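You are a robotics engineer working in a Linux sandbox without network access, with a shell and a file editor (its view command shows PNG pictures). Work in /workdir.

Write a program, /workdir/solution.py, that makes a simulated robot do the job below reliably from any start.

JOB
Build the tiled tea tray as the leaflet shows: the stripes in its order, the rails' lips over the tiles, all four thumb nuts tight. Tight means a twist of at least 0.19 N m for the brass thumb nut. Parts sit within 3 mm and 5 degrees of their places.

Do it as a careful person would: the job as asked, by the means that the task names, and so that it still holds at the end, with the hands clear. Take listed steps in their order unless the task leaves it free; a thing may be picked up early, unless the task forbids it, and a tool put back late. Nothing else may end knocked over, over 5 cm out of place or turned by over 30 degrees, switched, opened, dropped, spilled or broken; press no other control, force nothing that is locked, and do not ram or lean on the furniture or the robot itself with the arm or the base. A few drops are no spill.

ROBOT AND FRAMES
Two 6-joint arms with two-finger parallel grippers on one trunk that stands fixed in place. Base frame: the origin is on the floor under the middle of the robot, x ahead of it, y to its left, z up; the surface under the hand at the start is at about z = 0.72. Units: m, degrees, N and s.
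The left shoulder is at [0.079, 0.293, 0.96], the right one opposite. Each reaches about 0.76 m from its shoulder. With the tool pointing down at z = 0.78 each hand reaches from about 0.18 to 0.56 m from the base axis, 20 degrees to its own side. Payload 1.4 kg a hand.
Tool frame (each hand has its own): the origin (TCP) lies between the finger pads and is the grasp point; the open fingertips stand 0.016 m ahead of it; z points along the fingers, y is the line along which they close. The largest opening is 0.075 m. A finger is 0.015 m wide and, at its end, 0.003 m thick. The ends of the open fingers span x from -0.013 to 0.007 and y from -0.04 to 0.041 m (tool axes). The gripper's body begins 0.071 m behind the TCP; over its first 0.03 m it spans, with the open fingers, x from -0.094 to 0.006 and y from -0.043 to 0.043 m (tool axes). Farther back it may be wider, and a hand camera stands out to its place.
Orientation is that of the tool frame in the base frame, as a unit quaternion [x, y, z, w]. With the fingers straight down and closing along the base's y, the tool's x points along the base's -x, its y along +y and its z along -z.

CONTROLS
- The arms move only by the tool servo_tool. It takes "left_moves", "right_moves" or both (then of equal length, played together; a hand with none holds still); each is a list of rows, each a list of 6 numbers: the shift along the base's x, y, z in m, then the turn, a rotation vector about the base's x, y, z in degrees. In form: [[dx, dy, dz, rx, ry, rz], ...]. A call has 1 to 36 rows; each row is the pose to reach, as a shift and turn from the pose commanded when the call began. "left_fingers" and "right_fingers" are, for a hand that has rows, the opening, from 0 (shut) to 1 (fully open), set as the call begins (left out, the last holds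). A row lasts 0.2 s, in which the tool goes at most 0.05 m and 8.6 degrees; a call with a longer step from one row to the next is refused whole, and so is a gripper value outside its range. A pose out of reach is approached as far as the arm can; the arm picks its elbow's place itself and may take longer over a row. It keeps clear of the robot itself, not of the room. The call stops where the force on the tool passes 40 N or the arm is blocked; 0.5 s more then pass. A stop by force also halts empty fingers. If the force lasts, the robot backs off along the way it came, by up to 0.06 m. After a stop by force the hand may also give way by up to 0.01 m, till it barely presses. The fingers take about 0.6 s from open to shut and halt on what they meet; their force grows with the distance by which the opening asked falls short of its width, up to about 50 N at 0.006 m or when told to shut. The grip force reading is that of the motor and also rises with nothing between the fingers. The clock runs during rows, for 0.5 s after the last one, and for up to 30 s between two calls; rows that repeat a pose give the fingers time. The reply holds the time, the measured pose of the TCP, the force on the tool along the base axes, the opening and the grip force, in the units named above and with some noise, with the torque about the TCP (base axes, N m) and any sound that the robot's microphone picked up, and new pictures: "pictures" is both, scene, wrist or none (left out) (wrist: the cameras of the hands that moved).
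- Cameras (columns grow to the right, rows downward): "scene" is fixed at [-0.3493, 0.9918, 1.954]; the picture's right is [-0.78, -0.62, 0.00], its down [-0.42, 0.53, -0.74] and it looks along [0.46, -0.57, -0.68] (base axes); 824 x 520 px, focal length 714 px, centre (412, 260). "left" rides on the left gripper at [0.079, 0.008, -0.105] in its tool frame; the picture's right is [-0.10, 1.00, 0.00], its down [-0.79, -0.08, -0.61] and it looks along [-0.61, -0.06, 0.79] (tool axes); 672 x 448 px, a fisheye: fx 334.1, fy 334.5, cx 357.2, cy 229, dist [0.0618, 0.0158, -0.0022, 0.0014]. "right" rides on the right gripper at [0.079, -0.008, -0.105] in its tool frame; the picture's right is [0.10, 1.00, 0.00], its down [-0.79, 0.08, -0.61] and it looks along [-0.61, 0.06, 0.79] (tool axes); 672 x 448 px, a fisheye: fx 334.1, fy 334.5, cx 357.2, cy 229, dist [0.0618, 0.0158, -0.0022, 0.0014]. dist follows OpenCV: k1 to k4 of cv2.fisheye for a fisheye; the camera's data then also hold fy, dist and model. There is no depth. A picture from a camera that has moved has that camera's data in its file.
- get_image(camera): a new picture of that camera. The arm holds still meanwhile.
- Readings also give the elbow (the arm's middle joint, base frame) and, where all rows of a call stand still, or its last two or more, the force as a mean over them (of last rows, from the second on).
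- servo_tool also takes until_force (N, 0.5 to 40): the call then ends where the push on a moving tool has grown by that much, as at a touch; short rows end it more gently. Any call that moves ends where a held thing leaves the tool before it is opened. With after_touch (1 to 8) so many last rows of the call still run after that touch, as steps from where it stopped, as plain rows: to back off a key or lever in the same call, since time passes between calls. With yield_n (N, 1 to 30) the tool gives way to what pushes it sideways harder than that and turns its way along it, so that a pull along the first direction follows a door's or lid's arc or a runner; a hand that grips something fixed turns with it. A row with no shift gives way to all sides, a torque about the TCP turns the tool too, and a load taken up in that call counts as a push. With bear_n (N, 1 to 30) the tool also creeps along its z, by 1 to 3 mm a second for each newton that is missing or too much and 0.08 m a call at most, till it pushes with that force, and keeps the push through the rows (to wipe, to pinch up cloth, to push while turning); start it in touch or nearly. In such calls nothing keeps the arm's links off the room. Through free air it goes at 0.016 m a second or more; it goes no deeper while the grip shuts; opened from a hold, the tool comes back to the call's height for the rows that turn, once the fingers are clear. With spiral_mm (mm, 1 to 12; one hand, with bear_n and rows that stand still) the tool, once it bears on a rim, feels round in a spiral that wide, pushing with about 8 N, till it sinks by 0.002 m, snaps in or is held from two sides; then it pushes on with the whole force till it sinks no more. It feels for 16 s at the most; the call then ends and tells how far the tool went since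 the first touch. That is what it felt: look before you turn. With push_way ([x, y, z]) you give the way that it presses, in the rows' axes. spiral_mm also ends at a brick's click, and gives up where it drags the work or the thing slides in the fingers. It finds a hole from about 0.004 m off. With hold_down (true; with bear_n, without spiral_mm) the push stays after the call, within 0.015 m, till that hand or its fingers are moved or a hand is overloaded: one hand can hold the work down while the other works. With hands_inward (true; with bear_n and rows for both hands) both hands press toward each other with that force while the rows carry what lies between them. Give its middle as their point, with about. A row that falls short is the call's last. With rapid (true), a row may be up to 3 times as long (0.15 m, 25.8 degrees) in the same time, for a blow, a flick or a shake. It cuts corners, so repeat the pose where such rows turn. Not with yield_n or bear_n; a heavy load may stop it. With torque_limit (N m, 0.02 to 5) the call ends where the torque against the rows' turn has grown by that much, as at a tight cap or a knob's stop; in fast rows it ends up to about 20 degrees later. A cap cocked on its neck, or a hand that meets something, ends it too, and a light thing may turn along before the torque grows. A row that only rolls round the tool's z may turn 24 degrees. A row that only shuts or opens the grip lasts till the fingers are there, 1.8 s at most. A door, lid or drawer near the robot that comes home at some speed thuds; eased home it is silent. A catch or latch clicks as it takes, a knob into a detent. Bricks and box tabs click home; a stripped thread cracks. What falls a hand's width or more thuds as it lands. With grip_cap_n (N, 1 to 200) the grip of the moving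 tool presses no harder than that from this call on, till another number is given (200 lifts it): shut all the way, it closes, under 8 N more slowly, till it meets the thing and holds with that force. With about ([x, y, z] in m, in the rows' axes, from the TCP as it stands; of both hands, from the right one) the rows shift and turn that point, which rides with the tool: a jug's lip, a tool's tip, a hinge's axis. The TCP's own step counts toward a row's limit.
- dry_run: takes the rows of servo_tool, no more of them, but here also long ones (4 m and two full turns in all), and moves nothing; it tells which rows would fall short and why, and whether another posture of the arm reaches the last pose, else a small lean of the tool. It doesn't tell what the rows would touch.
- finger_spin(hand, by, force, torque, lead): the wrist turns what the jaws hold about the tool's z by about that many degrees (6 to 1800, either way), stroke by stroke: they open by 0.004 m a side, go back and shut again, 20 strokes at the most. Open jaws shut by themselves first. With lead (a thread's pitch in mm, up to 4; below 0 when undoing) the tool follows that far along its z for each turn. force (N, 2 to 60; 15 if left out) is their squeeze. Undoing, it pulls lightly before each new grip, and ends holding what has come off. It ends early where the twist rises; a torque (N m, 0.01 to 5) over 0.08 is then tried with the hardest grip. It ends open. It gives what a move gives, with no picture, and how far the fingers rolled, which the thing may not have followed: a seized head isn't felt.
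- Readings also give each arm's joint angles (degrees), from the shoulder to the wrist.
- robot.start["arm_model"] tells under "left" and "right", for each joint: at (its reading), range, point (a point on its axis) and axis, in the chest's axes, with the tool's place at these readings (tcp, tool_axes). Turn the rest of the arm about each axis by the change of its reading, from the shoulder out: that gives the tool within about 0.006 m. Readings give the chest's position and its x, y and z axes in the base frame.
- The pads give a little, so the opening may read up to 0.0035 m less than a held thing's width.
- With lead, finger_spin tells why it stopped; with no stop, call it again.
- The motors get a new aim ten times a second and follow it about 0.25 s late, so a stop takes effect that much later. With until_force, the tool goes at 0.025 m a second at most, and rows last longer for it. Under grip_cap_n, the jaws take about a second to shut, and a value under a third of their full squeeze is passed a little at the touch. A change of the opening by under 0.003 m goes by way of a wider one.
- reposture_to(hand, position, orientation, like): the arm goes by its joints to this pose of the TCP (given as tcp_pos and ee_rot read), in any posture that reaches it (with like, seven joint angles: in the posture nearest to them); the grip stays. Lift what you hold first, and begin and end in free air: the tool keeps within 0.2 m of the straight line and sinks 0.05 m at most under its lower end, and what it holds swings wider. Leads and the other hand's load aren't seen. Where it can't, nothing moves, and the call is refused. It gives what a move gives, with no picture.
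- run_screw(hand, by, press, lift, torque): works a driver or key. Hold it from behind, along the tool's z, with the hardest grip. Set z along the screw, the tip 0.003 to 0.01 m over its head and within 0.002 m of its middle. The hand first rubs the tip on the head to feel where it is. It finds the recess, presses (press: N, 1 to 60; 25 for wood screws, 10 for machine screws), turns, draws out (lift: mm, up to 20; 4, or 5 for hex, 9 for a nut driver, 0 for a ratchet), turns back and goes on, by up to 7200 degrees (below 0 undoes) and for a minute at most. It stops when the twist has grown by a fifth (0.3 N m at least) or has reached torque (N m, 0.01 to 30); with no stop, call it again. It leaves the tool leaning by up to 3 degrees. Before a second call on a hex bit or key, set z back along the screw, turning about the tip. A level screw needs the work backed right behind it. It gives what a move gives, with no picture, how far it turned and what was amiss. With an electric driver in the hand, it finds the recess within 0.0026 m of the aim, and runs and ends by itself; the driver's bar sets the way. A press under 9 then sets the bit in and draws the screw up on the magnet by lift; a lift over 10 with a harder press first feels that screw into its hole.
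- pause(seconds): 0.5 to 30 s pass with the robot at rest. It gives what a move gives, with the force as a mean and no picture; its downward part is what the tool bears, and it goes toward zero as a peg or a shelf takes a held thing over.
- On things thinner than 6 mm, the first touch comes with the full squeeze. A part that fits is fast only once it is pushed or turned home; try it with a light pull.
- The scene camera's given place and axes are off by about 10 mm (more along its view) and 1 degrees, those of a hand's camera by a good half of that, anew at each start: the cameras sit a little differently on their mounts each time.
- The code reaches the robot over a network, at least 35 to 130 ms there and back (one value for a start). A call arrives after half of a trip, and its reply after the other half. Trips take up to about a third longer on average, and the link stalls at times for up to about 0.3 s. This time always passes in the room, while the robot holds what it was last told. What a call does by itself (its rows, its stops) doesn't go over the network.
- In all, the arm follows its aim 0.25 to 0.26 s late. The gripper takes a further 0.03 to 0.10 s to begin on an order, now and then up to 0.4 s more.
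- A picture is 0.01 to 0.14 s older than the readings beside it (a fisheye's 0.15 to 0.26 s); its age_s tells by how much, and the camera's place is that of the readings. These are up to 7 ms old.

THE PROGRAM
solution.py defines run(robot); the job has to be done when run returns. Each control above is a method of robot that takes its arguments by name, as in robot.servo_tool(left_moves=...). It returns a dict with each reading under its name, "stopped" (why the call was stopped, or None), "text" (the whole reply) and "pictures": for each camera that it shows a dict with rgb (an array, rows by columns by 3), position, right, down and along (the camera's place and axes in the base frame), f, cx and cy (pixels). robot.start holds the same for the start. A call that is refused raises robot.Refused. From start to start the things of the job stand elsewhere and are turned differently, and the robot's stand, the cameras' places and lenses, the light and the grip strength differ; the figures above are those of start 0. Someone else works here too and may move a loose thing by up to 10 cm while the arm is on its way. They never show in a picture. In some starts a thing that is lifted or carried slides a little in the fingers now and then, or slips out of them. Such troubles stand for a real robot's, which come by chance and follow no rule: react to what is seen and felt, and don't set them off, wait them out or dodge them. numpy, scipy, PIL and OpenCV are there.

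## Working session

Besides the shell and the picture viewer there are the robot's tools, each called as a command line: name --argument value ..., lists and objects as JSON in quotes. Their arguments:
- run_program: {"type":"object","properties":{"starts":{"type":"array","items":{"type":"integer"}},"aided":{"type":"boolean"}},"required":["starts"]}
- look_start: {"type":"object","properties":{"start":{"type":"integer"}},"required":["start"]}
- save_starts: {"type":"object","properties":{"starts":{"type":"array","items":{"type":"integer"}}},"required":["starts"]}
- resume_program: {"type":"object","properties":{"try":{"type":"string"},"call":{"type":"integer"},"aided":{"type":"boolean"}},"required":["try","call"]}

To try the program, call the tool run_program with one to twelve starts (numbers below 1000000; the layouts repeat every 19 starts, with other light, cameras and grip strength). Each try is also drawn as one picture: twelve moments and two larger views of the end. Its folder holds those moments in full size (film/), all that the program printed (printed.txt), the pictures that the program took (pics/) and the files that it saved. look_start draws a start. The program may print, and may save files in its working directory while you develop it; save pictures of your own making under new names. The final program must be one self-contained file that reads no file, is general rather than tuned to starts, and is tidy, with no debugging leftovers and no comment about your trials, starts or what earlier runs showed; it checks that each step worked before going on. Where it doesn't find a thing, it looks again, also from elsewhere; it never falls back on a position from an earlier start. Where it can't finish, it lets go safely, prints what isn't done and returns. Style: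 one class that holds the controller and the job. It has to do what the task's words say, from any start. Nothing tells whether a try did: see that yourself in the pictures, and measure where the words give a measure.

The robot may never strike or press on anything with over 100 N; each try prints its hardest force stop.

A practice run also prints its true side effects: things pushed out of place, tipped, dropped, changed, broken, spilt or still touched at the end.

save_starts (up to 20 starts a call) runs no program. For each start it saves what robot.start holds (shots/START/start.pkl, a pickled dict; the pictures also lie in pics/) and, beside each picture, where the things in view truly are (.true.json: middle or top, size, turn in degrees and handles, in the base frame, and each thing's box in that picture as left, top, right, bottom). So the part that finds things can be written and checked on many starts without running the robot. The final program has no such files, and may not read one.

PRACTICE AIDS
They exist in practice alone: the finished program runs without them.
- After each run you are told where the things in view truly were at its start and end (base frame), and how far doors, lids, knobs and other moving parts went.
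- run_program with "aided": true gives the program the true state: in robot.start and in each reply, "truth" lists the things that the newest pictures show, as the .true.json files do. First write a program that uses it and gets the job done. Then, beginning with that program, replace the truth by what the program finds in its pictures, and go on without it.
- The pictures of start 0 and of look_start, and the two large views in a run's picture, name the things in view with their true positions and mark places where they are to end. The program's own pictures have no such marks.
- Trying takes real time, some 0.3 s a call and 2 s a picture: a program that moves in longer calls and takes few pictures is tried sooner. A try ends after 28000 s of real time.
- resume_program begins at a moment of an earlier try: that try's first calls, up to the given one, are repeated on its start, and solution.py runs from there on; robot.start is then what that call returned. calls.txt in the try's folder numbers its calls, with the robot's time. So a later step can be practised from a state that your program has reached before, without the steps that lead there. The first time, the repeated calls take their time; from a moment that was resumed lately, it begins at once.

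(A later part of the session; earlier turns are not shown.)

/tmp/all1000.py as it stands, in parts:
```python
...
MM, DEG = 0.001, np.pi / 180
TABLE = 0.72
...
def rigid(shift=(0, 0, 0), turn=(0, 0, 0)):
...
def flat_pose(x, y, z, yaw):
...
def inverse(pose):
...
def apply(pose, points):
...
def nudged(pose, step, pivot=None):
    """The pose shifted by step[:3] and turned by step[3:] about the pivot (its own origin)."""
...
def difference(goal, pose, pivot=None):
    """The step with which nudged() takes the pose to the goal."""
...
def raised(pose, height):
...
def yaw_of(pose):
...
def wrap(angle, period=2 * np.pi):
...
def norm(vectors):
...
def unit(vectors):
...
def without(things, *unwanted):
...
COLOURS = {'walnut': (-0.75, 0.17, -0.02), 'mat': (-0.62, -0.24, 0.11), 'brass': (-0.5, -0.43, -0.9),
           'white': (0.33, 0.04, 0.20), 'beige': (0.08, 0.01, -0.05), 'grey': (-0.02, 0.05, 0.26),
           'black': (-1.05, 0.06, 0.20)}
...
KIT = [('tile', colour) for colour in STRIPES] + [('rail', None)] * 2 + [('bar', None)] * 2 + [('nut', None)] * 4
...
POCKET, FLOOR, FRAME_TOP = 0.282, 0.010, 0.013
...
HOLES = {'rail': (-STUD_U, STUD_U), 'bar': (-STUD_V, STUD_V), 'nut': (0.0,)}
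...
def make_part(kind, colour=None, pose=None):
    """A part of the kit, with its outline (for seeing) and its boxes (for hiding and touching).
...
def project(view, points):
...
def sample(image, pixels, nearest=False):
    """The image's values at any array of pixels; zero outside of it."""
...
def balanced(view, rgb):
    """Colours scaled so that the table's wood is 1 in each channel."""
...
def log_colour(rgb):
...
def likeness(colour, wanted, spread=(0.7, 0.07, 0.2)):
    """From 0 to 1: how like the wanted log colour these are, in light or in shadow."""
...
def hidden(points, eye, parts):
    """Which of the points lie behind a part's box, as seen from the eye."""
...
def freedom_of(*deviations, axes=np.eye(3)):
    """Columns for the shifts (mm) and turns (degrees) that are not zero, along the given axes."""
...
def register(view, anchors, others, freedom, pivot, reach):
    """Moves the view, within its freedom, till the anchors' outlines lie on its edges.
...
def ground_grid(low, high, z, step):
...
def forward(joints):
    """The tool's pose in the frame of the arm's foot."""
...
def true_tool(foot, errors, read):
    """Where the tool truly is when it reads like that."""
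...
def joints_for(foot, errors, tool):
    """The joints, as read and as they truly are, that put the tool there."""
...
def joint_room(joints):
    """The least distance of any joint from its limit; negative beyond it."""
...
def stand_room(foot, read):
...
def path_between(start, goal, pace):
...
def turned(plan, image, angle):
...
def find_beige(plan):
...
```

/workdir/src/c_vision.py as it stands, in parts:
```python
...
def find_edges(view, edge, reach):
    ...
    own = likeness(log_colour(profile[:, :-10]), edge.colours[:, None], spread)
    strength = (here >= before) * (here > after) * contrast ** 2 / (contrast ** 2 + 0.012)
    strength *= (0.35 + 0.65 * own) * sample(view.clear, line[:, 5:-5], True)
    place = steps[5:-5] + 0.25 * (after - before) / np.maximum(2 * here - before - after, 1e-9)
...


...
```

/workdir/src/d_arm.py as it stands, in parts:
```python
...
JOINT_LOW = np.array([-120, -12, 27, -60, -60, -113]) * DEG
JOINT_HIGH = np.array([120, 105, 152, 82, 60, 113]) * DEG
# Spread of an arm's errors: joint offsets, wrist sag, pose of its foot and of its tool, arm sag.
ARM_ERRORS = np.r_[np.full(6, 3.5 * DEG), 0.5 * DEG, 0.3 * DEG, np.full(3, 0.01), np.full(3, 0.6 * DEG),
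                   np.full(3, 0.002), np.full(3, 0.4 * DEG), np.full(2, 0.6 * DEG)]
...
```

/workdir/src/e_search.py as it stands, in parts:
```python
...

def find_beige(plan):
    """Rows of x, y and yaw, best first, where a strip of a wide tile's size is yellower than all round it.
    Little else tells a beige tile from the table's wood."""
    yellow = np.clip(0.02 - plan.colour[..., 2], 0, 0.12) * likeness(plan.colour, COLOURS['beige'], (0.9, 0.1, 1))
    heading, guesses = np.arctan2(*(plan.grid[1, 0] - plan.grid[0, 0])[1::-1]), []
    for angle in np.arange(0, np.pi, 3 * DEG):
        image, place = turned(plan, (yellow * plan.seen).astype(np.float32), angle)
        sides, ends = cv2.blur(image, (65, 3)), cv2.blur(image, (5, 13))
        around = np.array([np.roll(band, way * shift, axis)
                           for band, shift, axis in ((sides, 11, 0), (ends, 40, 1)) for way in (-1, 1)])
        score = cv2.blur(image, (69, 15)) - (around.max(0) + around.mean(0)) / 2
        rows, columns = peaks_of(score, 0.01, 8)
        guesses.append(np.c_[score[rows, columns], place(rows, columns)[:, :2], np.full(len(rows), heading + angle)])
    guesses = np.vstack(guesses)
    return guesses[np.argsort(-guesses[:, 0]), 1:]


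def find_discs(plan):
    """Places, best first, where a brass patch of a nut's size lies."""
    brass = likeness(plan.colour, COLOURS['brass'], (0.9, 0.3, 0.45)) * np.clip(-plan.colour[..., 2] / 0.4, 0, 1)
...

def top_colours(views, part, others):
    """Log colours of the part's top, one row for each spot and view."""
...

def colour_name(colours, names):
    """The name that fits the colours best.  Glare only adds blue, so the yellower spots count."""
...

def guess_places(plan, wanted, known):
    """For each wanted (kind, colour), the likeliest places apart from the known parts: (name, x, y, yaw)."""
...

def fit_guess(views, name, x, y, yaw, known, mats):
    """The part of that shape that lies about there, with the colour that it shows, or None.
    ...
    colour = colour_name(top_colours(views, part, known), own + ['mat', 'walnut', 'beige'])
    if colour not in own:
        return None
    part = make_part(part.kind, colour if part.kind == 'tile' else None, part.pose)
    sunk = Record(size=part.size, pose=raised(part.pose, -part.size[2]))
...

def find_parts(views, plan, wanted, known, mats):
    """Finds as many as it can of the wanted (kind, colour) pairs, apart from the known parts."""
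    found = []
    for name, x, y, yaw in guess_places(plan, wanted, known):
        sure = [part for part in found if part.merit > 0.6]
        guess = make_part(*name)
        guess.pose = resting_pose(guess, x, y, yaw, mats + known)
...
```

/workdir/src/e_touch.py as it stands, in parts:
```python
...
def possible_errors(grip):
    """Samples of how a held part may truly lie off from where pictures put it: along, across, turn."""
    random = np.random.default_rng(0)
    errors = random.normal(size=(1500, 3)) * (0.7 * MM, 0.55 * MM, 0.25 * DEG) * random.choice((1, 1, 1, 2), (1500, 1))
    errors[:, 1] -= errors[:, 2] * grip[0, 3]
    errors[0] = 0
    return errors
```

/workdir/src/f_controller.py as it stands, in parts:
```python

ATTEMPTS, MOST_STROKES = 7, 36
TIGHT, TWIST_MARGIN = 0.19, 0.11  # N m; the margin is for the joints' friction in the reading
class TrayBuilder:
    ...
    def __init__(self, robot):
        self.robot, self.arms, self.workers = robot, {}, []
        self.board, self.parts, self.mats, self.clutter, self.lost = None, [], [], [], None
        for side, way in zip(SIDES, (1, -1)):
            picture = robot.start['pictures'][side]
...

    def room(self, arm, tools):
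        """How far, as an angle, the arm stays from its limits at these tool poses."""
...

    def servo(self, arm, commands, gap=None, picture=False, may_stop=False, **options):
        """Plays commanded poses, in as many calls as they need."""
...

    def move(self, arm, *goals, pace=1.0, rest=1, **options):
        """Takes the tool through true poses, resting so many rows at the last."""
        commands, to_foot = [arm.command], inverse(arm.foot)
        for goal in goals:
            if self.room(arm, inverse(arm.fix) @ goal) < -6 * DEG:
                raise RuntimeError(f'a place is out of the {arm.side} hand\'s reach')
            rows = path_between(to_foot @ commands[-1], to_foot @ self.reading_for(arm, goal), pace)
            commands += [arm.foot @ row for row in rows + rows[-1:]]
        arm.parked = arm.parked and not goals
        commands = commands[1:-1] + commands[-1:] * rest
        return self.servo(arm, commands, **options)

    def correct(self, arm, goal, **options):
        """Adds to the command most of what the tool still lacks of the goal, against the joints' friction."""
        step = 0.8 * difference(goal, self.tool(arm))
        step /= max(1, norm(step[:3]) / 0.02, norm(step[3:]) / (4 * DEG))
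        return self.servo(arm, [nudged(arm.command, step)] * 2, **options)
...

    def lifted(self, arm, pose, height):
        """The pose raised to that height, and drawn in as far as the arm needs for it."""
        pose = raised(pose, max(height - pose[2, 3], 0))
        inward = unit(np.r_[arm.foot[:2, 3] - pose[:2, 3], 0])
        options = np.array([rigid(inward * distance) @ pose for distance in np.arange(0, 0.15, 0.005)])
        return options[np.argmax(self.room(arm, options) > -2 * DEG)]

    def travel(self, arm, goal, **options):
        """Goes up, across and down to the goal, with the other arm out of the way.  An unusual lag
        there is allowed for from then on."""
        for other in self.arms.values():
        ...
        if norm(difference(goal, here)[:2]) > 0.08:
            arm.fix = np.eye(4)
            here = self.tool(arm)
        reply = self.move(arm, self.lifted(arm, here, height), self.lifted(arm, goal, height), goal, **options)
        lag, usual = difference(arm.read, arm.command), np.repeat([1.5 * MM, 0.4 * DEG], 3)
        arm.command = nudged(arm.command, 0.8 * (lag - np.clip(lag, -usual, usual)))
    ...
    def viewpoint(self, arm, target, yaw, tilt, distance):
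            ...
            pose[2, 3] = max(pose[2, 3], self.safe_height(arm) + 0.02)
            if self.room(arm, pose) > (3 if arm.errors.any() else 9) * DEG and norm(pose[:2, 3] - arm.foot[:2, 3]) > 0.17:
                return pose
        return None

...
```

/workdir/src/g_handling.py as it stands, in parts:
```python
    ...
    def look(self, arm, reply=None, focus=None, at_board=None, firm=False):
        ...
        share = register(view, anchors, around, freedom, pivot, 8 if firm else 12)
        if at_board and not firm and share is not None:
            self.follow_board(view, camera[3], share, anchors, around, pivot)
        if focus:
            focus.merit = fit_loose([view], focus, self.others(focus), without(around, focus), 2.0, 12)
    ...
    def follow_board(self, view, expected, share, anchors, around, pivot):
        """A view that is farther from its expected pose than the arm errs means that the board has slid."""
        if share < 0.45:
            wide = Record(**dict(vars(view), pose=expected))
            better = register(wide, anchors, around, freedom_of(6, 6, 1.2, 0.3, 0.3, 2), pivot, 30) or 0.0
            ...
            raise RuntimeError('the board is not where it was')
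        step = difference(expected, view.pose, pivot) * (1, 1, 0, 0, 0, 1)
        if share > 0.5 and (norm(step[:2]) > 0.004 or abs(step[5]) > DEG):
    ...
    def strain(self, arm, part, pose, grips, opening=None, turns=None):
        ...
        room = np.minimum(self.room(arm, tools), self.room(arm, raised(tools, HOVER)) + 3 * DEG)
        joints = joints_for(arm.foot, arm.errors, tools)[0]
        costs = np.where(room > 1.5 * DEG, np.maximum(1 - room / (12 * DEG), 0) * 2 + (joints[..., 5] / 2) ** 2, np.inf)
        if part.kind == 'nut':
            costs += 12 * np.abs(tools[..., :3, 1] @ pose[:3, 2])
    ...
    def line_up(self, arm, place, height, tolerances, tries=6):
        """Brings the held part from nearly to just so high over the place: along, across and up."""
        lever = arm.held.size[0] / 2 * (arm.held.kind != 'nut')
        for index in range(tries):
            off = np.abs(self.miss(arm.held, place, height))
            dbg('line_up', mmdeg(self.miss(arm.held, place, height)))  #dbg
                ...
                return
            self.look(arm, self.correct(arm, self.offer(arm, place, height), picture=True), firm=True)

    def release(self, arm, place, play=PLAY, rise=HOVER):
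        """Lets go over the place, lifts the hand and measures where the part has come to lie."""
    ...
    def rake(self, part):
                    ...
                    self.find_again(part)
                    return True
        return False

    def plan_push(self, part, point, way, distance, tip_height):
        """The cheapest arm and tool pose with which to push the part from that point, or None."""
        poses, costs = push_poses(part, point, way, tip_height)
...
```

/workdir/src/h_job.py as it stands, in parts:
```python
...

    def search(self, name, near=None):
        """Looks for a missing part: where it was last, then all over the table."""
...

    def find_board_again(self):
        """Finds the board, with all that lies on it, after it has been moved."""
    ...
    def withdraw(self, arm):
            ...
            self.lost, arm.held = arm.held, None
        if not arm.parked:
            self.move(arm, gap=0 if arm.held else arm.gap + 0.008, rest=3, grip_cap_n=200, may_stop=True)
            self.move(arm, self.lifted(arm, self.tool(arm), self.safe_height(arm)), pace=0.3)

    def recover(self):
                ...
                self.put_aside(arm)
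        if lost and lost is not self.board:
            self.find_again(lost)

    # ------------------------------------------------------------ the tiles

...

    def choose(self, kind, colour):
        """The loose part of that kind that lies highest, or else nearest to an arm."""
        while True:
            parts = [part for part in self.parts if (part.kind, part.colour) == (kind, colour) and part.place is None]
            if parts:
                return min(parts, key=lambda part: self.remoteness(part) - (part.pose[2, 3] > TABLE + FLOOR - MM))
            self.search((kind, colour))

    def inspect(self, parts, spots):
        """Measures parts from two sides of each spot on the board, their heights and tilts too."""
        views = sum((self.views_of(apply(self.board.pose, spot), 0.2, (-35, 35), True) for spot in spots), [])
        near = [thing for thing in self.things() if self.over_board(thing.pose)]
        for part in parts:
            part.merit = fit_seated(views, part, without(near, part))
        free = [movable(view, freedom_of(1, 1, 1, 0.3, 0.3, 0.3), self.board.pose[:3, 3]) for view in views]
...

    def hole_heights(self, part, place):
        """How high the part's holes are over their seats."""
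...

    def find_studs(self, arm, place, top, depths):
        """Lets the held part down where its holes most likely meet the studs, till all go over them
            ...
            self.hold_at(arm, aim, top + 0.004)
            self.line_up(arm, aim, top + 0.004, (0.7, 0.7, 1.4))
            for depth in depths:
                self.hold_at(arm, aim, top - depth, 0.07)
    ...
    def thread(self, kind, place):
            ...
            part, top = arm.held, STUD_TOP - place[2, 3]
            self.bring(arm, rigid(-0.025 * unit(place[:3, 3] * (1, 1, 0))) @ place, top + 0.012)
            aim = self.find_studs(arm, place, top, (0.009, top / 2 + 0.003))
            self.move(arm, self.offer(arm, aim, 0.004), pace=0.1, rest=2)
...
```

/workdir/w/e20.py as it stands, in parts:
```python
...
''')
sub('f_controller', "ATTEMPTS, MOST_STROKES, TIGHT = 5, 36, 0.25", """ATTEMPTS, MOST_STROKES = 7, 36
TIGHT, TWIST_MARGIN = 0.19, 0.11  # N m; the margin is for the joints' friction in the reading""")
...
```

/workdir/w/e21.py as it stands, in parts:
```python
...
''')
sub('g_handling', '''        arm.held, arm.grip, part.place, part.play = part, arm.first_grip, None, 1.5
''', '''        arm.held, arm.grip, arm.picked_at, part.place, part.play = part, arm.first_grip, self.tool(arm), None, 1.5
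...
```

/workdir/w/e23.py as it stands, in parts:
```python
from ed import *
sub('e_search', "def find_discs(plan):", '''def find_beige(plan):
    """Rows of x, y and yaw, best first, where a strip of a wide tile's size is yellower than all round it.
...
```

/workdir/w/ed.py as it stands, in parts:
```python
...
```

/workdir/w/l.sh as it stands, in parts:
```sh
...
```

```bash
cd /workdir/w && cat > e30.py <<'E'
from ed import *
sub('d_arm','''JOINT_HIGH = np.array([120, 105, 152, 82, 60, 113]) * DEG
''','''JOINT_HIGH = np.array([120, 105, 152, 82, 60, 113]) * DEG
ELBOW_EASY = 40 * DEG  # with a straighter elbow, the hand sags for some seconds after a move
''')
between('f_controller','    def room(self, arm, tools):','    def servo(','''    def postures(self, arm, tools):
        """The joints for these tool poses, as read and as they act: an arm whose wrist is truly
        pitched inward reaches less far, as if its elbow were straighter."""
        read, true = joints_for(arm.foot, arm.errors, tools)
        true[..., 2] -= np.clip(3 * (arm.errors[3] - DEG), 0, 9 * DEG)
        return read, true

    def room(self, arm, tools):
        """How far, as an angle, the arm stays from its limits at these tool poses."""
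        read, true = self.postures(arm, tools)
        return np.min([joint_room(read), joint_room(true), (stand_room(arm.foot, arm.foot @ forward(read)) - 0.003) / 0.07], 0)

    def stretch(self, arm, tools):
        """By how much the elbow is straighter than is easy at these tool poses."""
        return np.maximum(ELBOW_EASY - np.minimum(*self.postures(arm, tools))[..., 2], 0)

''')
between('f_controller','    def move(self, arm, *goals','    def correct(','''    def move(self, arm, *goals, pace=1.0, rest=1, **options):
        """Takes the tool through true poses, resting so many rows at the last, and wherever it must settle."""
        commands, to_foot = [arm.command], inverse(arm.foot)
        before = self.stretch(arm, true_tool(arm.foot, arm.errors, arm.command))
        for goal in goals:
            if self.room(arm, inverse(arm.fix) @ goal) < -6 * DEG:
                raise RuntimeError(f'a place is out of the {arm.side} hand\\'s reach')
            rows = path_between(to_foot @ commands[-1], to_foot @ self.reading_for(arm, goal), pace)
            stretch = self.stretch(arm, inverse(arm.fix) @ goal)
            settling, before = int(np.clip(2 * (stretch - before), 0, stretch) / DEG), stretch
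            commands += [arm.foot @ row for row in rows + rows[-1:] * (1 + settling)]
        arm.parked = arm.parked and not goals
        commands = commands[1:-1] + commands[-1:] * rest
        return self.servo(arm, commands, **options)

''')
between('f_controller','    def lifted(self','    def travel(','''    def lifted(self, arm, pose, height):
        """The pose raised to that height, and drawn in so far that the arm is no more stretched than before."""
        allowed = self.stretch(arm, inverse(arm.fix) @ pose) + 2 * DEG
        pose = raised(pose, max(height - pose[2, 3], 0))
        inward = unit(np.r_[arm.foot[:2, 3] - pose[:2, 3], 0])
        options = np.array([rigid(inward * distance) @ pose for distance in np.arange(0, 0.15, 0.001)])
        tools = inverse(arm.fix) @ options
        return options[np.argmax((self.room(arm, tools) > -2 * DEG) & (self.stretch(arm, tools) < allowed))]

''')
sub('f_controller','''        reply = self.move(arm, self.lifted(arm, here, height), self.lifted(arm, goal, height), goal, **options)
''','''        above = self.lifted(arm, goal, height + self.stretch(arm, goal) * MM / DEG)
        reply = self.move(arm, self.lifted(arm, here, height), above, goal, **options)
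''')
sub('f_controller','''            if self.room(arm, pose) > (3 if arm.errors.any() else 9) * DEG and norm(pose[:2, 3] - arm.foot[:2, 3]) > 0.17:
                return pose
''','''            margin = 3 * DEG if arm.errors.any() else 9 * DEG
            if (self.room(arm, pose) > margin and self.postures(arm, pose)[1][2] > ELBOW_EASY + margin
                    and self.distance(arm, pose) > 0.17):
                return pose
''')
sub('g_handling','''        joints = joints_for(arm.foot, arm.errors, tools)[0]
        costs = np.where(room > 1.5 * DEG, np.maximum(1 - room / (12 * DEG), 0) * 2 + (joints[..., 5] / 2) ** 2, np.inf)
''','''        roll = self.postures(arm, tools)[0][..., 5]
        costs = np.maximum(1 - room / (12 * DEG), 0) * 2 + (roll / 2) ** 2 + (self.stretch(arm, tools) / (8 * DEG)) ** 2
        costs[room < 1.5 * DEG] = np.inf
''')
sub('h_job','''        if not arm.parked:
            self.move(arm, gap=0 if arm.held else arm.gap + 0.008, rest=3, grip_cap_n=200, may_stop=True)
''','''        if not arm.parked:
            arm.fix, arm.command = np.eye(4), arm.read
            self.move(arm, gap=0 if arm.held else arm.gap + 0.008, rest=3, grip_cap_n=200, may_stop=True)
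''')
# registration checks
sub('g_handling','''        if at_board and not firm and share is not None:
            self.follow_board(view, camera[3], share, anchors, around, pivot)
''','''        if firm and share is not None and share < 0.42:
            dbg('firm look fails', share)  #dbg
            return self.look(arm, at_board=True)
        if at_board and not firm and share is not None:
            self.follow_board(view, camera[3], share, anchors, around, pivot)
''')
between('g_handling','        if share < 0.45:\n            wide','        step = difference(expected, view.pose, pivot)','''        random = np.random.default_rng(0)
        for _ in range(8):
            if share < 0.54:
                start = nudged(expected, freedom_of(5, 5, 2, 0.5, 0.5, 1) @ random.normal(size=6), pivot)
                wide = Record(**dict(vars(view), pose=start))
                register(wide, anchors, around, freedom_of(6, 6, 2, 0.5, 0.5, 2), pivot, 30)
                better = register(wide, anchors, around, freedom_of(2, 2, 2, 0.6, 0.6, 0.6), pivot, 6) or 0.0
                dbg('wide register', share, better)  #dbg
                if better > max(share + 0.08, 0.45):
                    view.pose, share = wide.pose, better
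        if share < 0.38:
            self.lost = self.board
            raise RuntimeError('the board is not where it was')
''')
# threading
sub('g_handling','''        """Brings the held part from nearly to just so high over the place: along, across and up."""
        lever = arm.held.size[0] / 2 * (arm.held.kind != 'nut')
        for index in range(tries):
''','''        """Brings the held part from nearly to just so high over the place.  Tells whether it comes
        within about the tolerances (mm along, across and up)."""
        lever = arm.held.size[0] / 2 * (arm.held.kind != 'nut')
        for index in range(tries + 1):
''')
sub('g_handling','''                return
            self.look(arm, self.correct(arm, self.offer(arm, place, height), picture=True), firm=True)
''','''                return True
            if index == tries or index > 1 and norm(difference(arm.read, arm.command)[:2]) > 0.009:
                return False
            self.look(arm, self.correct(arm, self.offer(arm, place, height), picture=True), firm=True)
''')
sub('h_job','''            self.line_up(arm, aim, top + 0.004, (0.7, 0.7, 1.4))
''','''            if not self.line_up(arm, aim, top + 0.004, (0.7, 0.7, 1.4)) and self.hole_offsets(part, aim).max() > 0.003:
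                self.move(arm, raised(self.tool(arm), 0.012), pace=0.2)
                self.level_over(arm, aim, top + 0.014)
                continue
''')
sub('h_job','''            self.bring(arm, rigid(-0.025 * unit(place[:3, 3] * (1, 1, 0))) @ place, top + 0.012)
''','''            self.bring(arm, rigid(-0.025 * unit(place[:3, 3] * (1, 1, 0))) @ place, top + 0.014)
            self.level_over(arm, place, top + 0.012)
''')
between('h_job','    def hole_heights(self','    def find_studs(','''    def hole_shifts(self, part, place):
        holes = np.outer(HOLES[part.kind], (1, 0, 0))
        return apply(part.pose, holes) - apply(self.board.pose @ place, holes)

    def hole_heights(self, part, place):
        """How high the part's holes are over their seats."""
        return self.hole_shifts(part, place)[:, 2]

    def hole_offsets(self, part, place):
        """How far the part's holes are beside their studs."""
        return norm(self.hole_shifts(part, place)[:, :2])

    def level_over(self, arm, place, height):
        """Holds the part well above its studs, so that it can come straight down on them."""
        self.hold_at(arm, place, height)
        self.line_up(arm, place, height, (2.5, 2.5, 2.5), 3)

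''')
E
python e30.py && grep -h "\. [lr]" ../runs/015_start10[01]/log.txt | python -c "
import sys,re,numpy as np
L=np.array([[float(x) for x in re.search(r'lag \[(.*?)\]',l).group(1).split()] for l in sys.stdin]); h=np.hypot(L[:,0],L[:,1]); print(np.percentile(h,[50,90,97,99,100]), np.percentile(L[:,2],[0,1,10,50,90,100]))"
```

```text
[0.9        1.80692633 2.67924513 3.62894457 6.73646792] [-3.5 -2.7 -1.6  0.   1.1  6.6]
```

```bash
cd /workdir/w && python - <<'E'
from ed import *
sub('h_job','arm.fix, arm.command = np.eye(4), arm.read','arm.fix = np.eye(4)')
E
cat > b6.py <<'E'
from b3 import *
ims=[]
for run in ('012_start59','012_start67','014_start76','014_start78','014_start91','015_start95','015_start97','015_start105'):
    L=int(run.split('start')[1])%19; b,views,plan=cached(run)
    P=min(true_in_model(b,L),key=lambda P:P[2,3])
    pl=plan_view(best_views(views,P[:3,3]),flat_pose(*P[:2,3],0,yaw_of(P)),(.13,.06),TABLE+.01,.001)
    y=np.clip((0.06-pl.colour[...,2])/.16,0,1); y=(cv2.blur(y,(2,2))*255).astype(np.uint8).T[::-1]
    ims.append(np.hstack([plan_rgb(pl),np.dstack([y]*3)]))
    p=make_part('tile','beige',P); vs=best_views(views,P[:3,3]); m=fit_loose(vs,p,b.mats,without(b.things(),*[q for q in b.parts if q.colour=='beige']))
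    print(run,L,where(P),'%.2f'%m,[np.round(np.median(top_colours([v],p,[]),0),3).tolist() for v in vs if len(top_colours([v],p,[]))>10])
a=np.vstack([np.hstack(ims[i:i+2]) for i in range(0,8,2)])
cv2.imwrite('a.png',cv2.resize(a,None,fx=1.4,fy=1.4))
E
OMP_NUM_THREADS=1 python b6.py
```

```text
012_start59 2 [615.5  107.72 720.    12.95] 0.56 [[0.039, -0.013, -0.075], [0.046, -0.017, -0.084], [0.131, -0.006, -0.063], [0.147, 0.033, -0.01]]
012_start67 10 [ 660.52  244.72  727.   -179.43] 0.62 [[0.129, 0.009, -0.032], [0.148, 0.006, -0.037], [0.185, 0.016, -0.014], [0.154, 0.001, -0.052]]
014_start76 0 [662.71 243.36 720.    84.86] 0.47 [[0.109, 0.001, -0.044], [0.169, 0.008, -0.018], [0.189, 0.02, -0.001], [0.229, 0.001, -0.033]]
014_start78 2 [615.47 105.63 720.    12.75] 0.23 [[0.011, -0.01, -0.06], [0.091, -0.01, -0.063], [0.065, -0.005, -0.047], [-0.007, 0.017, -0.01]]
014_start91 15 [680.81 262.1  727.    -0.32] 0.60 [[0.09, -0.0, -0.033], [0.09, -0.006, -0.051], [0.043, -0.003, -0.043], [0.043, 0.008, -0.024]]
015_start95 0 [663.33 239.87 720.    84.56] 0.46 [[0.122, -0.007, -0.054], [0.173, -0.0, -0.029], [0.105, -0.008, -0.051], [0.178, 0.003, -0.013]]
015_start97 2 [615.7  104.04 720.    12.59] 0.54 [[0.082, -0.003, -0.049], [0.039, -0.008, -0.057], [0.051, 0.0, -0.04], [0.064, 0.022, 0.008]]
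015_start105 10 [ 660.05  246.03  727.   -179.32] 0.59 [[0.182, 0.008, -0.043], [0.146, 0.008, -0.027], [0.223, 0.007, -0.03], [0.2, 0.017, -0.013]]
```

View /workdir/w/a.png

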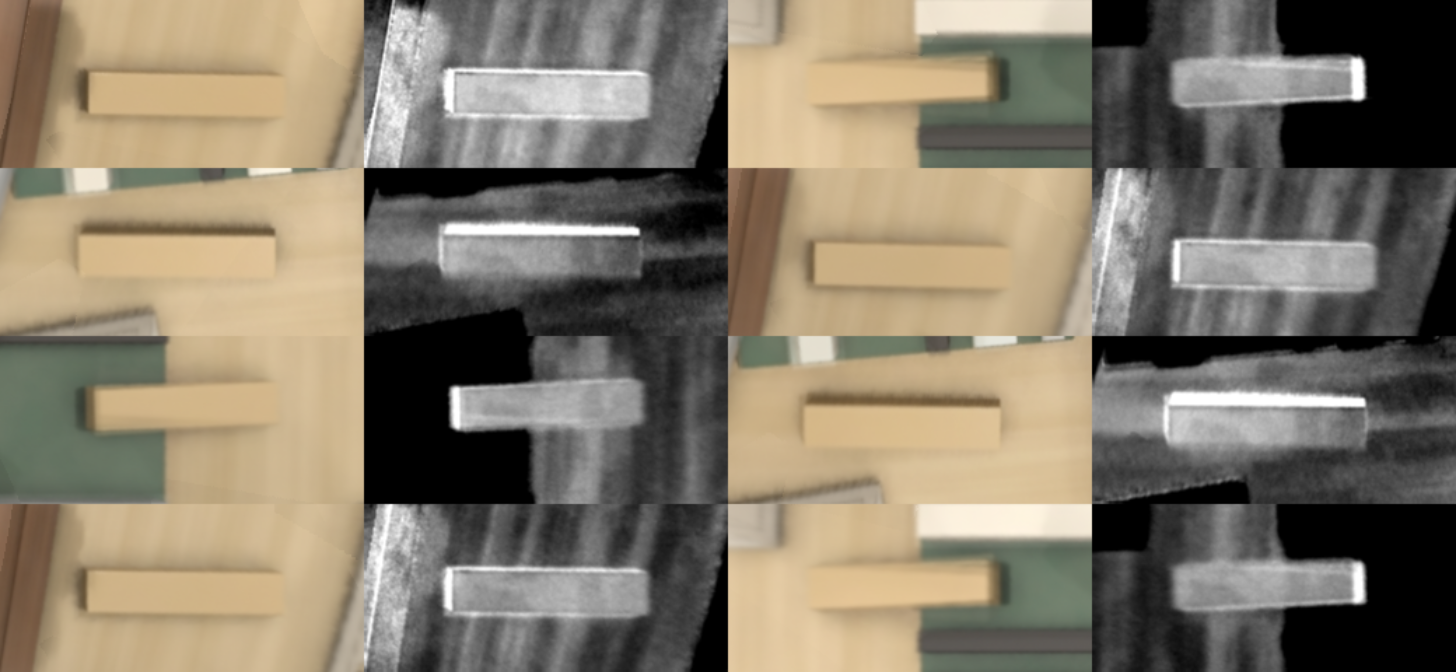

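```bash
cd /workdir/w && cat > e31.py <<'E'
from ed import *
sub('c_vision','''    strength = (here >= before) * (here > after) * contrast ** 2 / (contrast ** 2 + 0.012)
''','''    faint = np.where((edge.colours == COLOURS['beige']).all(1), 0.005, 0.012)[:, None]
    strength = (here >= before) * (here > after) * contrast ** 2 / (contrast ** 2 + faint)
''')
between('e_search','def find_beige(plan):','def find_discs(','''def find_beige(plan):
    """Rows of x, y and yaw, best first, where a strip of a wide tile's size is yellower and brighter than
    all round it.  Little else tells a beige tile from the table's wood."""
    glow = np.clip(0.05 + 0.3 * plan.colour[..., 0] - plan.colour[..., 2], 0, 0.2) * plan.seen
    glow *= likeness(plan.colour, COLOURS['beige'], (0.9, 0.1, 1))
    heading, guesses = np.arctan2(*(plan.grid[1, 0] - plan.grid[0, 0])[1::-1]), []
    for angle in np.arange(0, np.pi, 3 * DEG):
        image, place = turned(plan, glow.astype(np.float32), angle)
        sides, ends = cv2.blur(image, (65, 3)), cv2.blur(image, (5, 13))
        around = np.array([np.roll(band, way * shift, axis)
                           for band, shift, axis in ((sides, 11, 0), (ends, 40, 1)) for way in (-1, 1)])
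        score = cv2.blur(image, (69, 15)) - (around.max(0) + around.mean(0)) / 2
        rows, columns = peaks_of(score, 0.01, 8)
        guesses.append(np.c_[score[rows, columns], place(rows, columns)[:, :2], np.full(len(rows), heading + angle)])
    guesses = np.vstack(guesses)
    return guesses[np.argsort(-guesses[:, 0]), 1:]


''')
between('e_search','def top_colours(','def colour_name(','''def colours_at(view, spots, parts):
    """Log colours of those spots that the view shows and the parts do not hide."""
    pixels = project(view, spots)
    shown = (sample(view.clear, pixels, True) > 0) & ~hidden(spots, view.pose[:3, 3], parts)
    return log_colour(balanced(view, sample(view.image, pixels)))[shown]


def top_colours(views, part, others):
    """Log colours of the part's top, one row for each spot and view."""
    spots = ground_grid(-0.4 * part.size, 0.41 * part.size, part.size[2], 0.006)[:, :3].reshape(-1, 3)
    return np.vstack([np.zeros((0, 3))] + [colours_at(view, apply(part.pose, spots), [part, *others]) for view in views])


def yellower(views, part):
    """By how much the part's top is yellower than the bare wood round it; None if there is none."""
    ring, steps = ground_grid(-part.size / 2 - 0.016, part.size / 2 + 0.017, 0.0, 0.003).reshape(-1, 3), []
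    ring = ring[(np.abs(ring[:, :2]) > part.size[:2] / 2 + 0.005).any(1)]
    for view in views:
        top, around = top_colours([view], part, []), colours_at(view, apply(part.pose, ring), [part])
        wood = around[likeness(around, (-0.05, 0, 0), (0.25, 0.05, 0.09)) > 0.3]
        if len(top) > 20 and len(wood) > 20:
            steps.append(np.median(wood[:, 2]) - np.median(top[:, 2]))
    return np.mean(steps) if steps else None


''')
E
python e31.py; cat > b7.py <<'E'
from b3 import *
for f in sorted(glob.glob('/workdir/cache/01*.pkl')):
    run=os.path.basename(f)[:-4]; L=int(run.split('start')[1])%19
    b,views,plan=cached(run); Ps=true_in_model(b,L); known=[t for t in b.things() if t.colour!='beige']
    def top(G,n):
        o=[]
        while len(G) and len(o)<n:
            o.append(G[0]); s=G-G[0]; G=G[(norm(s[:,:2])>.02)|(np.abs(wrap(s[:,2],np.pi))>15*DEG)]
        return o
    out=[]
    for src,G in (('y',top(find_beige(plan),4)),('s',[np.array(g[1:]) for g in guess_places(plan,[('tile','beige')],known)][:7])):
        for g in G:
            p=make_part('tile','beige'); p.pose=resting_pose(p,*g,b.mats+known); vs=best_views(views,p.pose[:3,3])
            m=fit_loose(vs,p,b.mats+known,known); y=yellower(vs,p)
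            hit=[P for P in Ps if norm((p.pose-P)[:2,3])<.015 and abs(wrap(yaw_of(p.pose)-yaw_of(P),np.pi))<.1]
            if hit or m>.36: out.append('%s%s %.2f/%s'%(src,'T%d'%(hit[0][2,3]*1000-720) if hit else '-',m,'%d'%(y*1000) if y is not None else 'x'))
    print(run[-3:],L,' | '.join(out),flush=True)
E
OMP_NUM_THREADS=1 python b7.py
```

```text
t59 2 yT0 0.66/40 | yT8 0.93/26 | yT8 0.78/25 | sT8 0.93/25 | s- 0.55/20
t67 10 yT8 0.90/46 | yT7 0.71/42 | yT7 0.72/42 | y- 0.40/30 | sT8 0.90/46 | s- 0.43/-4 | sT7 0.71/42 | s- 0.37/7 | s- 0.45/10
t76 0 yT8 0.91/29 | yT0 0.59/31 | sT8 0.91/28 | sT8 0.91/27 | sT8 0.91/27
t78 2 yT8 0.93/33 | yT0 0.65/43 | sT8 0.93/33 | s- 0.39/29 | sT8 0.93/34
t91 15 yT7 0.69/36 | yT7 0.69/36 | sT8 0.69/11 | sT7 0.69/36
101 6 yT8 0.89/16 | yT8 0.79/27 | sT8 0.79/26 | sT8 0.89/17 | s- 0.42/38 | sT8 0.88/20 | s- 0.37/25
103 8 yT8 0.92/15 | sT8 0.91/15 | s- 0.49/7 | sT8 0.73/5
104 9 yT8 0.92/22 | yT8 0.75/20 | sT8 0.92/23 | s- 0.39/49 | sT8 0.75/20
105 10 yT8 0.90/47 | yT7 0.69/43 | yT7 0.69/43 | sT8 0.90/47 | s- 0.38/6 | sT7 0.69/43 | s- 0.45/-3 | s- 0.46/-5
106 11 y- 0.46/18 | y- 0.46/20 | yT8 0.90/26 | yT8 0.83/7 | sT8 0.90/27 | sT8 0.85/15 | sT8 0.90/33 | sT8 0.83/7
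t95 0 yT8 0.90/21 | yT0 0.57/29 | y- 0.37/9 | sT8 0.89/19 | sT8 0.90/25
t96 1 yT8 0.88/14 | yT8 0.50/16 | sT8 0.88/14 | s- 0.37/-12 | sT8 0.69/-2
t97 2 yT0 0.65/42 | yT8 0.93/25 | yT8 0.45/17 | sT8 0.93/26 | s- 0.45/48 | sT8 0.88/6
t98 3 yT8 0.89/31 | yT8 0.83/26 | yT8 0.87/32 | s- 0.42/21 | sT8 0.89/31 | sT8 0.83/25 | s- 0.42/25 | sT8 0.88/32
```

```bash
cd /workdir/w && cat > b8.py <<'E'
from b3 import *
D={}
for f in sorted(glob.glob('/workdir/cache/01*.pkl')):
    b,views,plan=cached(os.path.basename(f)[:-4])
    for p in b.parts: D.setdefault(name_of(p),[]).append(p.merit)
for k,v in D.items(): print(k,len(v),np.round(np.sort(v)[:8],2),np.round(np.median(v),2))
import re
F={}
for f in sorted(glob.glob('/workdir/runs/015_start*/log.txt')):
    L=open(f).read().split('\n')
    for i,l in enumerate(L):
        if ' PLAN ' in l:
            m=re.search(r'focus (\S+)',L[i-1]); z=float(re.search(r'\[(.*?)\]',l).group(1).split()[2])
            if m: F.setdefault(l.split()[3],[]).append(float(m.group(1)))
for k,v in F.items(): print('hover',k,len(v),np.round(np.sort(v)[:8],2),np.round(np.median(v),2))
E
OMP_NUM_THREADS=1 python b8.py
```

```text
rail 28 [0.55 0.58 0.61 0.63 0.64 0.64 0.65 0.66] 0.71
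tile-white 55 [0.6  0.62 0.62 0.63 0.65 0.65 0.67 0.67] 0.79
tile-grey 42 [0.51 0.52 0.56 0.61 0.62 0.63 0.63 0.64] 0.71
tile-beige 24 [0.43 0.49 0.51 0.53 0.6  0.6  0.61 0.62] 0.78
tile-black 40 [0.52 0.54 0.55 0.57 0.59 0.61 0.61 0.61] 0.68
nut 49 [0.48 0.49 0.53 0.55 0.57 0.59 0.61 0.61] 0.75
bar 27 [0.51 0.51 0.54 0.56 0.58 0.58 0.58 0.6 ] 0.67
hover tile-white 48 [0.73 0.77 0.78 0.81 0.83 0.83 0.84 0.84] 0.87
hover tile-grey 41 [0.37 0.59 0.6  0.71 0.72 0.72 0.75 0.76] 0.8
hover tile-black 37 [0.53 0.55 0.59 0.6  0.6  0.6  0.61 0.62] 0.65
hover tile-beige 24 [0.45 0.56 0.57 0.58 0.59 0.59 0.62 0.64] 0.8
hover rail 28 [0.36 0.45 0.54 0.56 0.56 0.58 0.58 0.62] 0.7
hover bar 18 [0.67 0.68 0.73 0.75 0.77 0.77 0.79 0.79] 0.8
hover nut 22 [0.38 0.51 0.51 0.52 0.52 0.54 0.57 0.58] 0.62
```

```bash
cd /workdir/w && cat > e32.py <<'E'
from ed import *
between('h_job','    def search(self, name','    def find_board_again(','''    def search(self, name, last=None):
        """Looks for a missing part: round its last pose, then all over the table.  A find counts for
        less where one has proved false before; a doubtful one serves only if there is no better."""
        way, doubts = -1 if name[0] == 'tile' else 1, []
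        places = [] if last is None else [np.r_[last[:2, 3], TABLE]]
        hints = [(name, *place[:2], yaw_of(last)) for place in places]
        places += list(apply(self.board.pose, [(side * u, v, 0) for side in (way, -way) for u, v in (
            (0.33, -0.08), (0.1, 0.2), (0.3, 0.2), (0.44, 0.04), (0.28, 0.06), (0.08, -0.07))]))
        for place in places:
            views = self.views_of(place, 0.24, at_board=self.over_board(rigid(place), 0.03))
            plan = plan_view(views, rigid(place), (0.24, 0.24))
            found = find_parts(views, plan, self.missing(), self.things(), self.mats, hints) if views else []
            for part in found:
                part.merit -= 0.06 * sum(overlap(part, ghost) > 0.5 for ghost in self.ghosts)
            self.parts += [part for part in found if not doubtful(part)]
            dbg('scan', place * 1000, 'found', *[x for p in found for x in (name_of(p), where(p.pose), p.merit)], 'missing', self.missing())  #dbg
            dbg_save(self, 'scan', views, place)  #dbg
            doubts += [part for part in found if (part.kind, part.colour) == name]
            if not all(map(doubtful, doubts)):
                return
        if not doubts:
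            raise RuntimeError(f'a {name[0]} is not to be found')
        self.parts.append(max(doubts, key=lambda part: part.merit))

    def find_again(self, part):
        self.parts = without(self.parts, part)
        self.search((part.kind, part.colour), part.pose)

''')
sub('h_job','''        if lost and lost is not self.board:
            self.find_again(lost)
''','''        if lost and lost is not self.board:
            self.ghosts.append(lost)
            self.find_again(lost)
''')
between('h_job','    def choose(self, kind','    def inspect(','''    def choose(self, kind, colour):
        """The loose part of that kind that is surest, lies highest, or else is nearest to an arm."""
        def best():
            parts = [part for part in self.parts if (part.kind, part.colour) == (kind, colour) and part.place is None]
            return min(parts, default=None, key=lambda part: (
                doubtful(part), self.remoteness(part) - (part.pose[2, 3] > TABLE + FLOOR - MM)))

        if best() is None:
            self.search((kind, colour))
        elif doubtful(best()):
            self.find_again(best())
        return best()

''')
sub('f_controller','''        self.board, self.parts, self.mats, self.clutter, self.lost = None, [], [], [], None
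''','''        self.board, self.parts, self.mats, self.clutter = None, [], [], []
        self.lost, self.ghosts = None, []  # what is to be found again; parts as they were wrongly thought to lie
''')
sub('f_controller','ATTEMPTS, MOST_STROKES = 7, 36','ATTEMPTS, MOST_STROKES = 10, 36')
between('e_search','def guess_places(','def fit_guess(','''def distinct(places, count):
    """The first so many of the rows (x, y, yaw) that are not much like an earlier one."""
    chosen = []
    while len(places) and len(chosen) < count:
        chosen.append(places[0])
        step = places - places[0]
        places = places[(norm(step[:, :2]) > 0.015) | (np.abs(wrap(step[:, 2], np.pi)) > 12 * DEG)]
    return chosen


def guess_places(plan, wanted, known):
    """For each wanted (kind, colour), the likeliest places apart from the known parts: (name, x, y, yaw)."""
    sizes = {name: tuple(make_part(*name).size[:2]) for name in sorted(set(wanted), key=KIT.index)}
    strips = find_strips(plan, {size for name, size in sizes.items() if name[0] != 'nut'})
    loose, guesses = [part for part in known if part.kind != 'board' and part.place is None], []
    for name, size in sizes.items():
        if name[0] == 'nut':
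            lists = [np.array([(x, y, 0) for x, y in find_discs(plan)]).reshape(-1, 3)]
        else:
            spread = (0.6, 0.25, 0.5) if name[0] == 'bar' else (0.6, 0.08, 0.17)
            like = likeness(strips[size][:, 4:], COLOURS[name[1] or 'walnut'], spread)
            order = np.argsort(-strips[size][:, 0] - np.log(like + 1e-9))
            lists = [strips[size][order[like[order] > 0.1], 1:4]] + ([find_beige(plan)] if name[1] == 'beige' else [])
        for places in lists:
            places = distinct(places[ground_height(places * (1, 1, 0), loose) == TABLE],
                              5 + 2 * wanted.count(name) + 6 * (len(sizes) < 3))
            guesses += [(rank, name, *place) for rank, place in enumerate(places)]
    return [guess[1:] for guess in sorted(guesses, key=lambda guess: guess[0])]


''')
sub('e_search','''    if colour not in own:
        return None
''','''    if colour not in own or colour == 'beige' and part.pose[2, 3] < TABLE + 0.003 and yellower(views, part) < 0.015:
        return None
''')
sub('e_search','''the bare wood round it; None if there is none."""''','''the bare wood round it, if there is any."""''')
sub('e_search','    return np.mean(steps) if steps else None','    return np.mean(steps or [np.inf])')
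sub('e_search','''def find_parts(views, plan, wanted, known, mats):
    """Finds as many as it can of the wanted (kind, colour) pairs, apart from the known parts."""
    found = []
    for name, x, y, yaw in guess_places(plan, wanted, known):
        sure = [part for part in found if part.merit > 0.6]
''','''def doubtful(part):
    return part.merit < (0.57 if part.colour == 'beige' else 0.48)


def find_parts(views, plan, wanted, known, mats, hints=()):
    """Finds as many as it can of the wanted (kind, colour) pairs, apart from the known parts."""
    found = []
    for name, x, y, yaw in [*hints, *guess_places(plan, wanted, known)]:
        sure = [part for part in found if part.merit > 0.62]
''')
E
python e32.py; cat v.py n2.py; bash l.sh 015_start98 510 566 170 | grep -v "   \. " | head -50
```

```text
"python w/v.py run call[:x0,y0,w,h] ... [-s scale] [-n]  -> w/a.png"
from lib import *
def looks(run):
    out={}; f=open(rundir(run)+'/looks.pkl','rb')
    while True:
        try: r=pickle.load(f); out[r[0]]=r
        except EOFError: return out
def look_view(run,n,R=None,L=None):
    R=R or replies(run,[n]); L=L or looks(run)
    _,side,pose,wood,tool,gap,things=L[n]
    view=make_view(R[n][2]['pictures'][side],pose,wood); mask_hand(view,tool,gap)
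    return view,[make_part(k,c,p) for k,c,p in things],tool
if __name__=='__main__':
    a=sys.argv[1:]; scale=1.4; plain='-n' in a; cols=2
    if plain: a.remove('-n')
    if '-s' in a: i=a.index('-s'); scale=float(a[i+1]); del a[i:i+2]
    if '-c' in a: i=a.index('-c'); cols=int(a[i+1]); del a[i:i+2]
    ims=[]; run=None
    for c in a:
        if 'start' in c: run=c; continue
        n=int(c.split(':')[0]); R=replies(run,[n]); L=looks(run) if os.path.exists(rundir(run)+'/looks.pkl') else {}
        if n in L:
            view,parts,tool=look_view(run,n,R,L); im=draw(view,[] if plain else parts,scale,mask=False,gain=120)
        else: im=cv2.resize(list(R[n][2]['pictures'].values())[0]['rgb'][...,::-1],None,fx=scale,fy=scale,interpolation=cv2.INTER_CUBIC)
        if ':' in c:
            x,y,w,h=[int(int(v)*scale) for v in c.split(':')[1].split(',')]; im=im[y:y+h,x:x+w]
        im=np.ascontiguousarray(im); cv2.putText(im,str(n),(5,20),0,.7,(255,0,255),2); ims.append(im)
    cv2.imwrite('w/a.png',mont(ims,min(cols,len(ims))))
from lib import *
from v import looks, look_view
from b1 import crop
run=sys.argv[1]; p=np.array([float(v)/1000 for v in sys.argv[2].split(',')]); a,z=int(sys.argv[3]),int(sys.argv[4]); r=int(sys.argv[5]) if len(sys.argv)>5 else 110
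L=looks(run); good=[]
for n,(_,side,pose,wood,tool,gap,things) in L.items():
    if a<=n<=z:
        l=apply(inverse(pose),p)
        if l[2]>0.3*norm(l) and norm(l)<.7: good.append(n)
R=replies(run,good); ims=[]
for n in good:
    view,_,_=look_view(run,n,R,L)
    if sample(view.clear,project(view,p[None]),True)[0]>0 or len(sys.argv)>6:
        im=np.ascontiguousarray(crop(view,p,r,260/2/r)); cv2.putText(im,str(n),(5,20),0,.7,(255,0,255),2); ims.append(im)
if len(ims)>18: ims=[ims[int(i)] for i in np.linspace(0,len(ims)-1,18)]
cv2.imwrite('/workdir/w/a.png',mont(ims,6))
510 . r [349.5 -107.0 782.2 67.7] lag [0.1 -0.5 -1.5 0 0.4 0.6] F [1.2 1.0 -0.7] Mz 01 G 0 gap 33.7 
511 . r [347.9 -106.8 782.5 67.6] lag [-1.5 -0.3 -1.2 0 0.5 0.6] F [-2.8 -1.8 -0.3] Mz 03 G 35 gap 24.7 
512 . r [347.7 -106.8 783.1 62.9] lag [-1.2 -0.6 -0.6 -0.2 -0.1 1.7] F [4.6 1.0 0.3] Mz 0.28 G 35 gap 24.7 
513 . r [347.2 -106.8 783.0 57.4] lag [-1.2 -0.9 -0.7 0 0.1 2.2] F [3.2 -0.1 -0.7] Mz 0.31 G 35 gap 24.7 
514 . r [346.7 -106.4 782.9 52.2] lag [-1.3 -0.8 -0.8 -0.4 0.1 3.0] F [3.7 0.3 0.4] Mz 0.35 G 35 gap 24.7 
514 TWIST idle 03 [25.0 28.0 32.0]
515 . r [346.8 -106.1 783.0 50] lag [-1.2 -0.5 -0.7 0.3 0.3 1.0] F [1.9 1.0 -0.6] Mz 04 G 0 gap 33.6 
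516 . r [348.4 -107.6 807.5 50.2] lag [1.2 -1.7 -1.2 -0.1 0.4 0.3] F [-0.6 2.3 -1.6] Mz 01 G 0 gap 33.6 PIC 
516 look [0.1 0 0.4 -0.1 0 0.4] fix [-1.4 -1.1 1.0 0 0.1 0.1] share 0.63
516 NUT 0.62 [-0.2 -0.1 2.2]
516 STEP 21 nut 4
517 . r [337.9 -267.7 849.7 -27.4] lag [0.3 0.6 0 0.3 -0.3 0.9] F [1.4 0.5 -1.0] Mz 01 G 45 gap 0 PIC 
517 look [0 0 0 0 0 0] fix [0 0 0 0 0 0] share None
518 . r [335.0 -295.8 849.7 32.2] lag [0.4 0.3 0.4 0.1 0 -0.1] F [-0.8 0.9 0.3] Mz 02 G 44 gap 0 PIC 
518 look [0 0 0 0 0 0] fix [0 0 0 0 0 0] share None
518 scan [354.7 -288.5 720] missing []
519 . r [293.1 -317.6 774.8 -83.2] lag [-1.1 -0.2 -0.9 -0.1 0 0.1] F [-1.7 1.4 1.2] Mz 01 G 0 gap 36.9 PIC 
519 look [-0.7 0.6 1.5 0 0 0] fix [-0.7 0.6 1.5 0 0 0] share 0.40 focus 0.51 [291.8 -317.2 723.4 -0.5] tilt 17.40
519 PLAN nut [291.8 -317.2 723.4 -0.5] right cost 1.64 off 2.21 rot [-0.5 8.0 7.0] spot [393.5 -7.6 740 -88.7]
520 . r [295.1 -318.3 748.6 -83.0] lag [0.5 -0.6 0.7 -0.1 0 0.3] F [-0.4 -0.6 1.3] Mz 00 G 0 gap 36.9 
521 . r [294.5 -317.4 747.6 -83.4] lag [0.2 -0.2 0.4 -0.3 0 0.1] F [2.0 -1.1 3.3] Mz 03 G 0 gap 37.1 
522 . r [296.9 -316.0 747.6 -83.3] lag [2.6 1.2 0.4 -0.1 -0.5 0.2] F [0.1 -1.4 3.4] Mz 03 G 58 gap 14.1 
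522 gripped nut gap 14.10 of 25.60
522 TROUBLE the fingers missed the nut
523 . r [294.8 -316.3 747.7 -83.3] lag [0.5 0.9 0.5 -0.1 0 0.2] F [-0.3 0.1 3.2] Mz 00 G 0 gap 22.2 
524 . r [297.4 -317.1 823.1 -83.5] lag [0.8 -0.2 -1.7 0 0 -0.2] F [0.3 -1.2 -2.4] Mz 02 G 0 gap 22.2 
525 . r [275.9 -293.6 849.1 -34.5] lag [-1.3 0.6 0.6 0 0.2 -0.3] F [-2.2 -0.2 0.6] Mz 01 G 43 gap 0 PIC 
525 look [0.7 -0.6 -1.5 0 0 0] fix [0 0 0 0 0 0] share None
526 . r [280.8 -321.9 850.6 26.1] lag [0.1 -0.2 1.0 -0.1 0.1 -0.1] F [-2.4 0.4 0.1] Mz 03 G 43 gap 0 PIC 
526 look [0 0 0 0 0 0] fix [0 0 0 0 0 0] share None
526 scan [291.6 -315.4 720] missing []
527 . r [294.8 -312.2 768.8 -14.6] lag [1.2 -1.0 0.3 0 -0.2 -0.1] F [-0.7 1.4 2.1] Mz 00 G 0 gap 36.9 PIC 
527 look [-0.1 0.2 -0.8 0 0 0] fix [-0.1 0.2 -0.8 0 0 0] share 0.41 focus 0.54 [289.9 -314.8 722.6 -0.1] tilt 12.30
527 PLAN nut [289.9 -314.8 722.6 -0.1] right cost 0.35 off 00 rot [0 0 0] spot [392.4 42.4 740 -88.7]
528 . r [291.0 -312.4 744.0 -15.1] lag [-2.1 -0.6 -0.2 0.1 -0.1 0.2] F [-1.1 0.4 0.8] Mz 01 G 0 gap 36.9 
529 . r [292.8 -312.0 744.3 -15.3] lag [-2.0 -0.6 -0.1 0.2 0.1 0.2] F [-2.7 -0.2 0.7] Mz 01 G 0 gap 36.9 
530 . r [293.6 -312.3 744.4 -15.3] lag [-1.2 -0.9 0 0.2 0.2 0.2] F [-1.5 1.1 0.6] Mz 02 G 57 gap 25.8 
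530 gripped nut gap 25.80 of 25.60
531 . r [293.4 -313.3 758.0 -15.4] lag [-0.4 -0.9 -1.2 0 -0.3 -0.1] F [1.2 0.9 -3.3] Mz 01 G 58 gap 25.8 
532 . r [393.5 50.6 780.8 46.0] lag [-0.7 -1.0 1.9 0.2 -0.1 -0.1] F [-0.9 -0.8 1.0] Mz 01 G 58 gap 25.8 PIC 
532 look [0.5 -2.0 0.5 0.2 0.1 -0.1] fix [0.5 -2.0 0.5 0.2 0.1 -0.1] share 0.73 held 0.30 [0.1 0.5 20] [0.1 0.2 -15.0]
533 . r [393.3 53.7 765.3 46.3] lag [-0.2 0.3 1.8 0 0.1 0] F [-4.3 -6.3 1.8] Mz 02 G 58 gap 25.8 
534 . r [392.8 52.8 764.8 46.2] lag [-0.7 -0.6 1.3 -0.2 0.1 -0.1] F [0 0.8 1.2] Mz 02 G 0 gap 36.5 
535 . r [395.5 55.2 791.0 46.3] lag [2.5 2.2 0.2 0.4 -0.4 0.1] F [-4.2 -5.1 0.4] Mz 02 G 0 gap 36.5 PIC 
535 look [0.6 -0.5 0.1 0 -0.1 -0.2] fix [1.1 -2.5 0.6 0.2 0 -0.3] share 0.73 focus 0.44 [395.7 43.7 739.6 61.3] tilt 0.55
536 . r [393.0 53.6 786.3 46.6] lag [-1.5 0 -1.1 -0.3 0.3 0.1] F [4.6 5.2 -0.5] Mz 03 G 0 gap 36.5 PIC 
536 look [2.6 1.7 1.7 0.3 -0.3 0.2] fix [3.6 -0.8 2.3 0.5 -0.3 -0.2] share 0.71 focus 0.51 [395.2 41.2 744.9 61.1] tilt 10.78
537 . r [266.2 -486.2 954.1 -41.7] lag [-1.3 0 0.9 0.2 -0.1 0.2] F [1.6 -1.0 1.7] Mz 01 G 0 gap 36.5 
538 . l [393.7 40.7 794.7 -13.3] lag [-4.0 -2.7 4.6 0.3 0.2 0.1] F [0.9 -0.3 0.2] Mz 01 G 0 gap 36.4 PIC 
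538 look [1.3 -1.3 -0.5 0.3 0.1 -0.1] fix [1.3 -1.3 -0.5 0.3 0.1 -0.1] share 0.64 focus 0.25 [393.3 39.9 744.8 61.1] tilt 12.05
```

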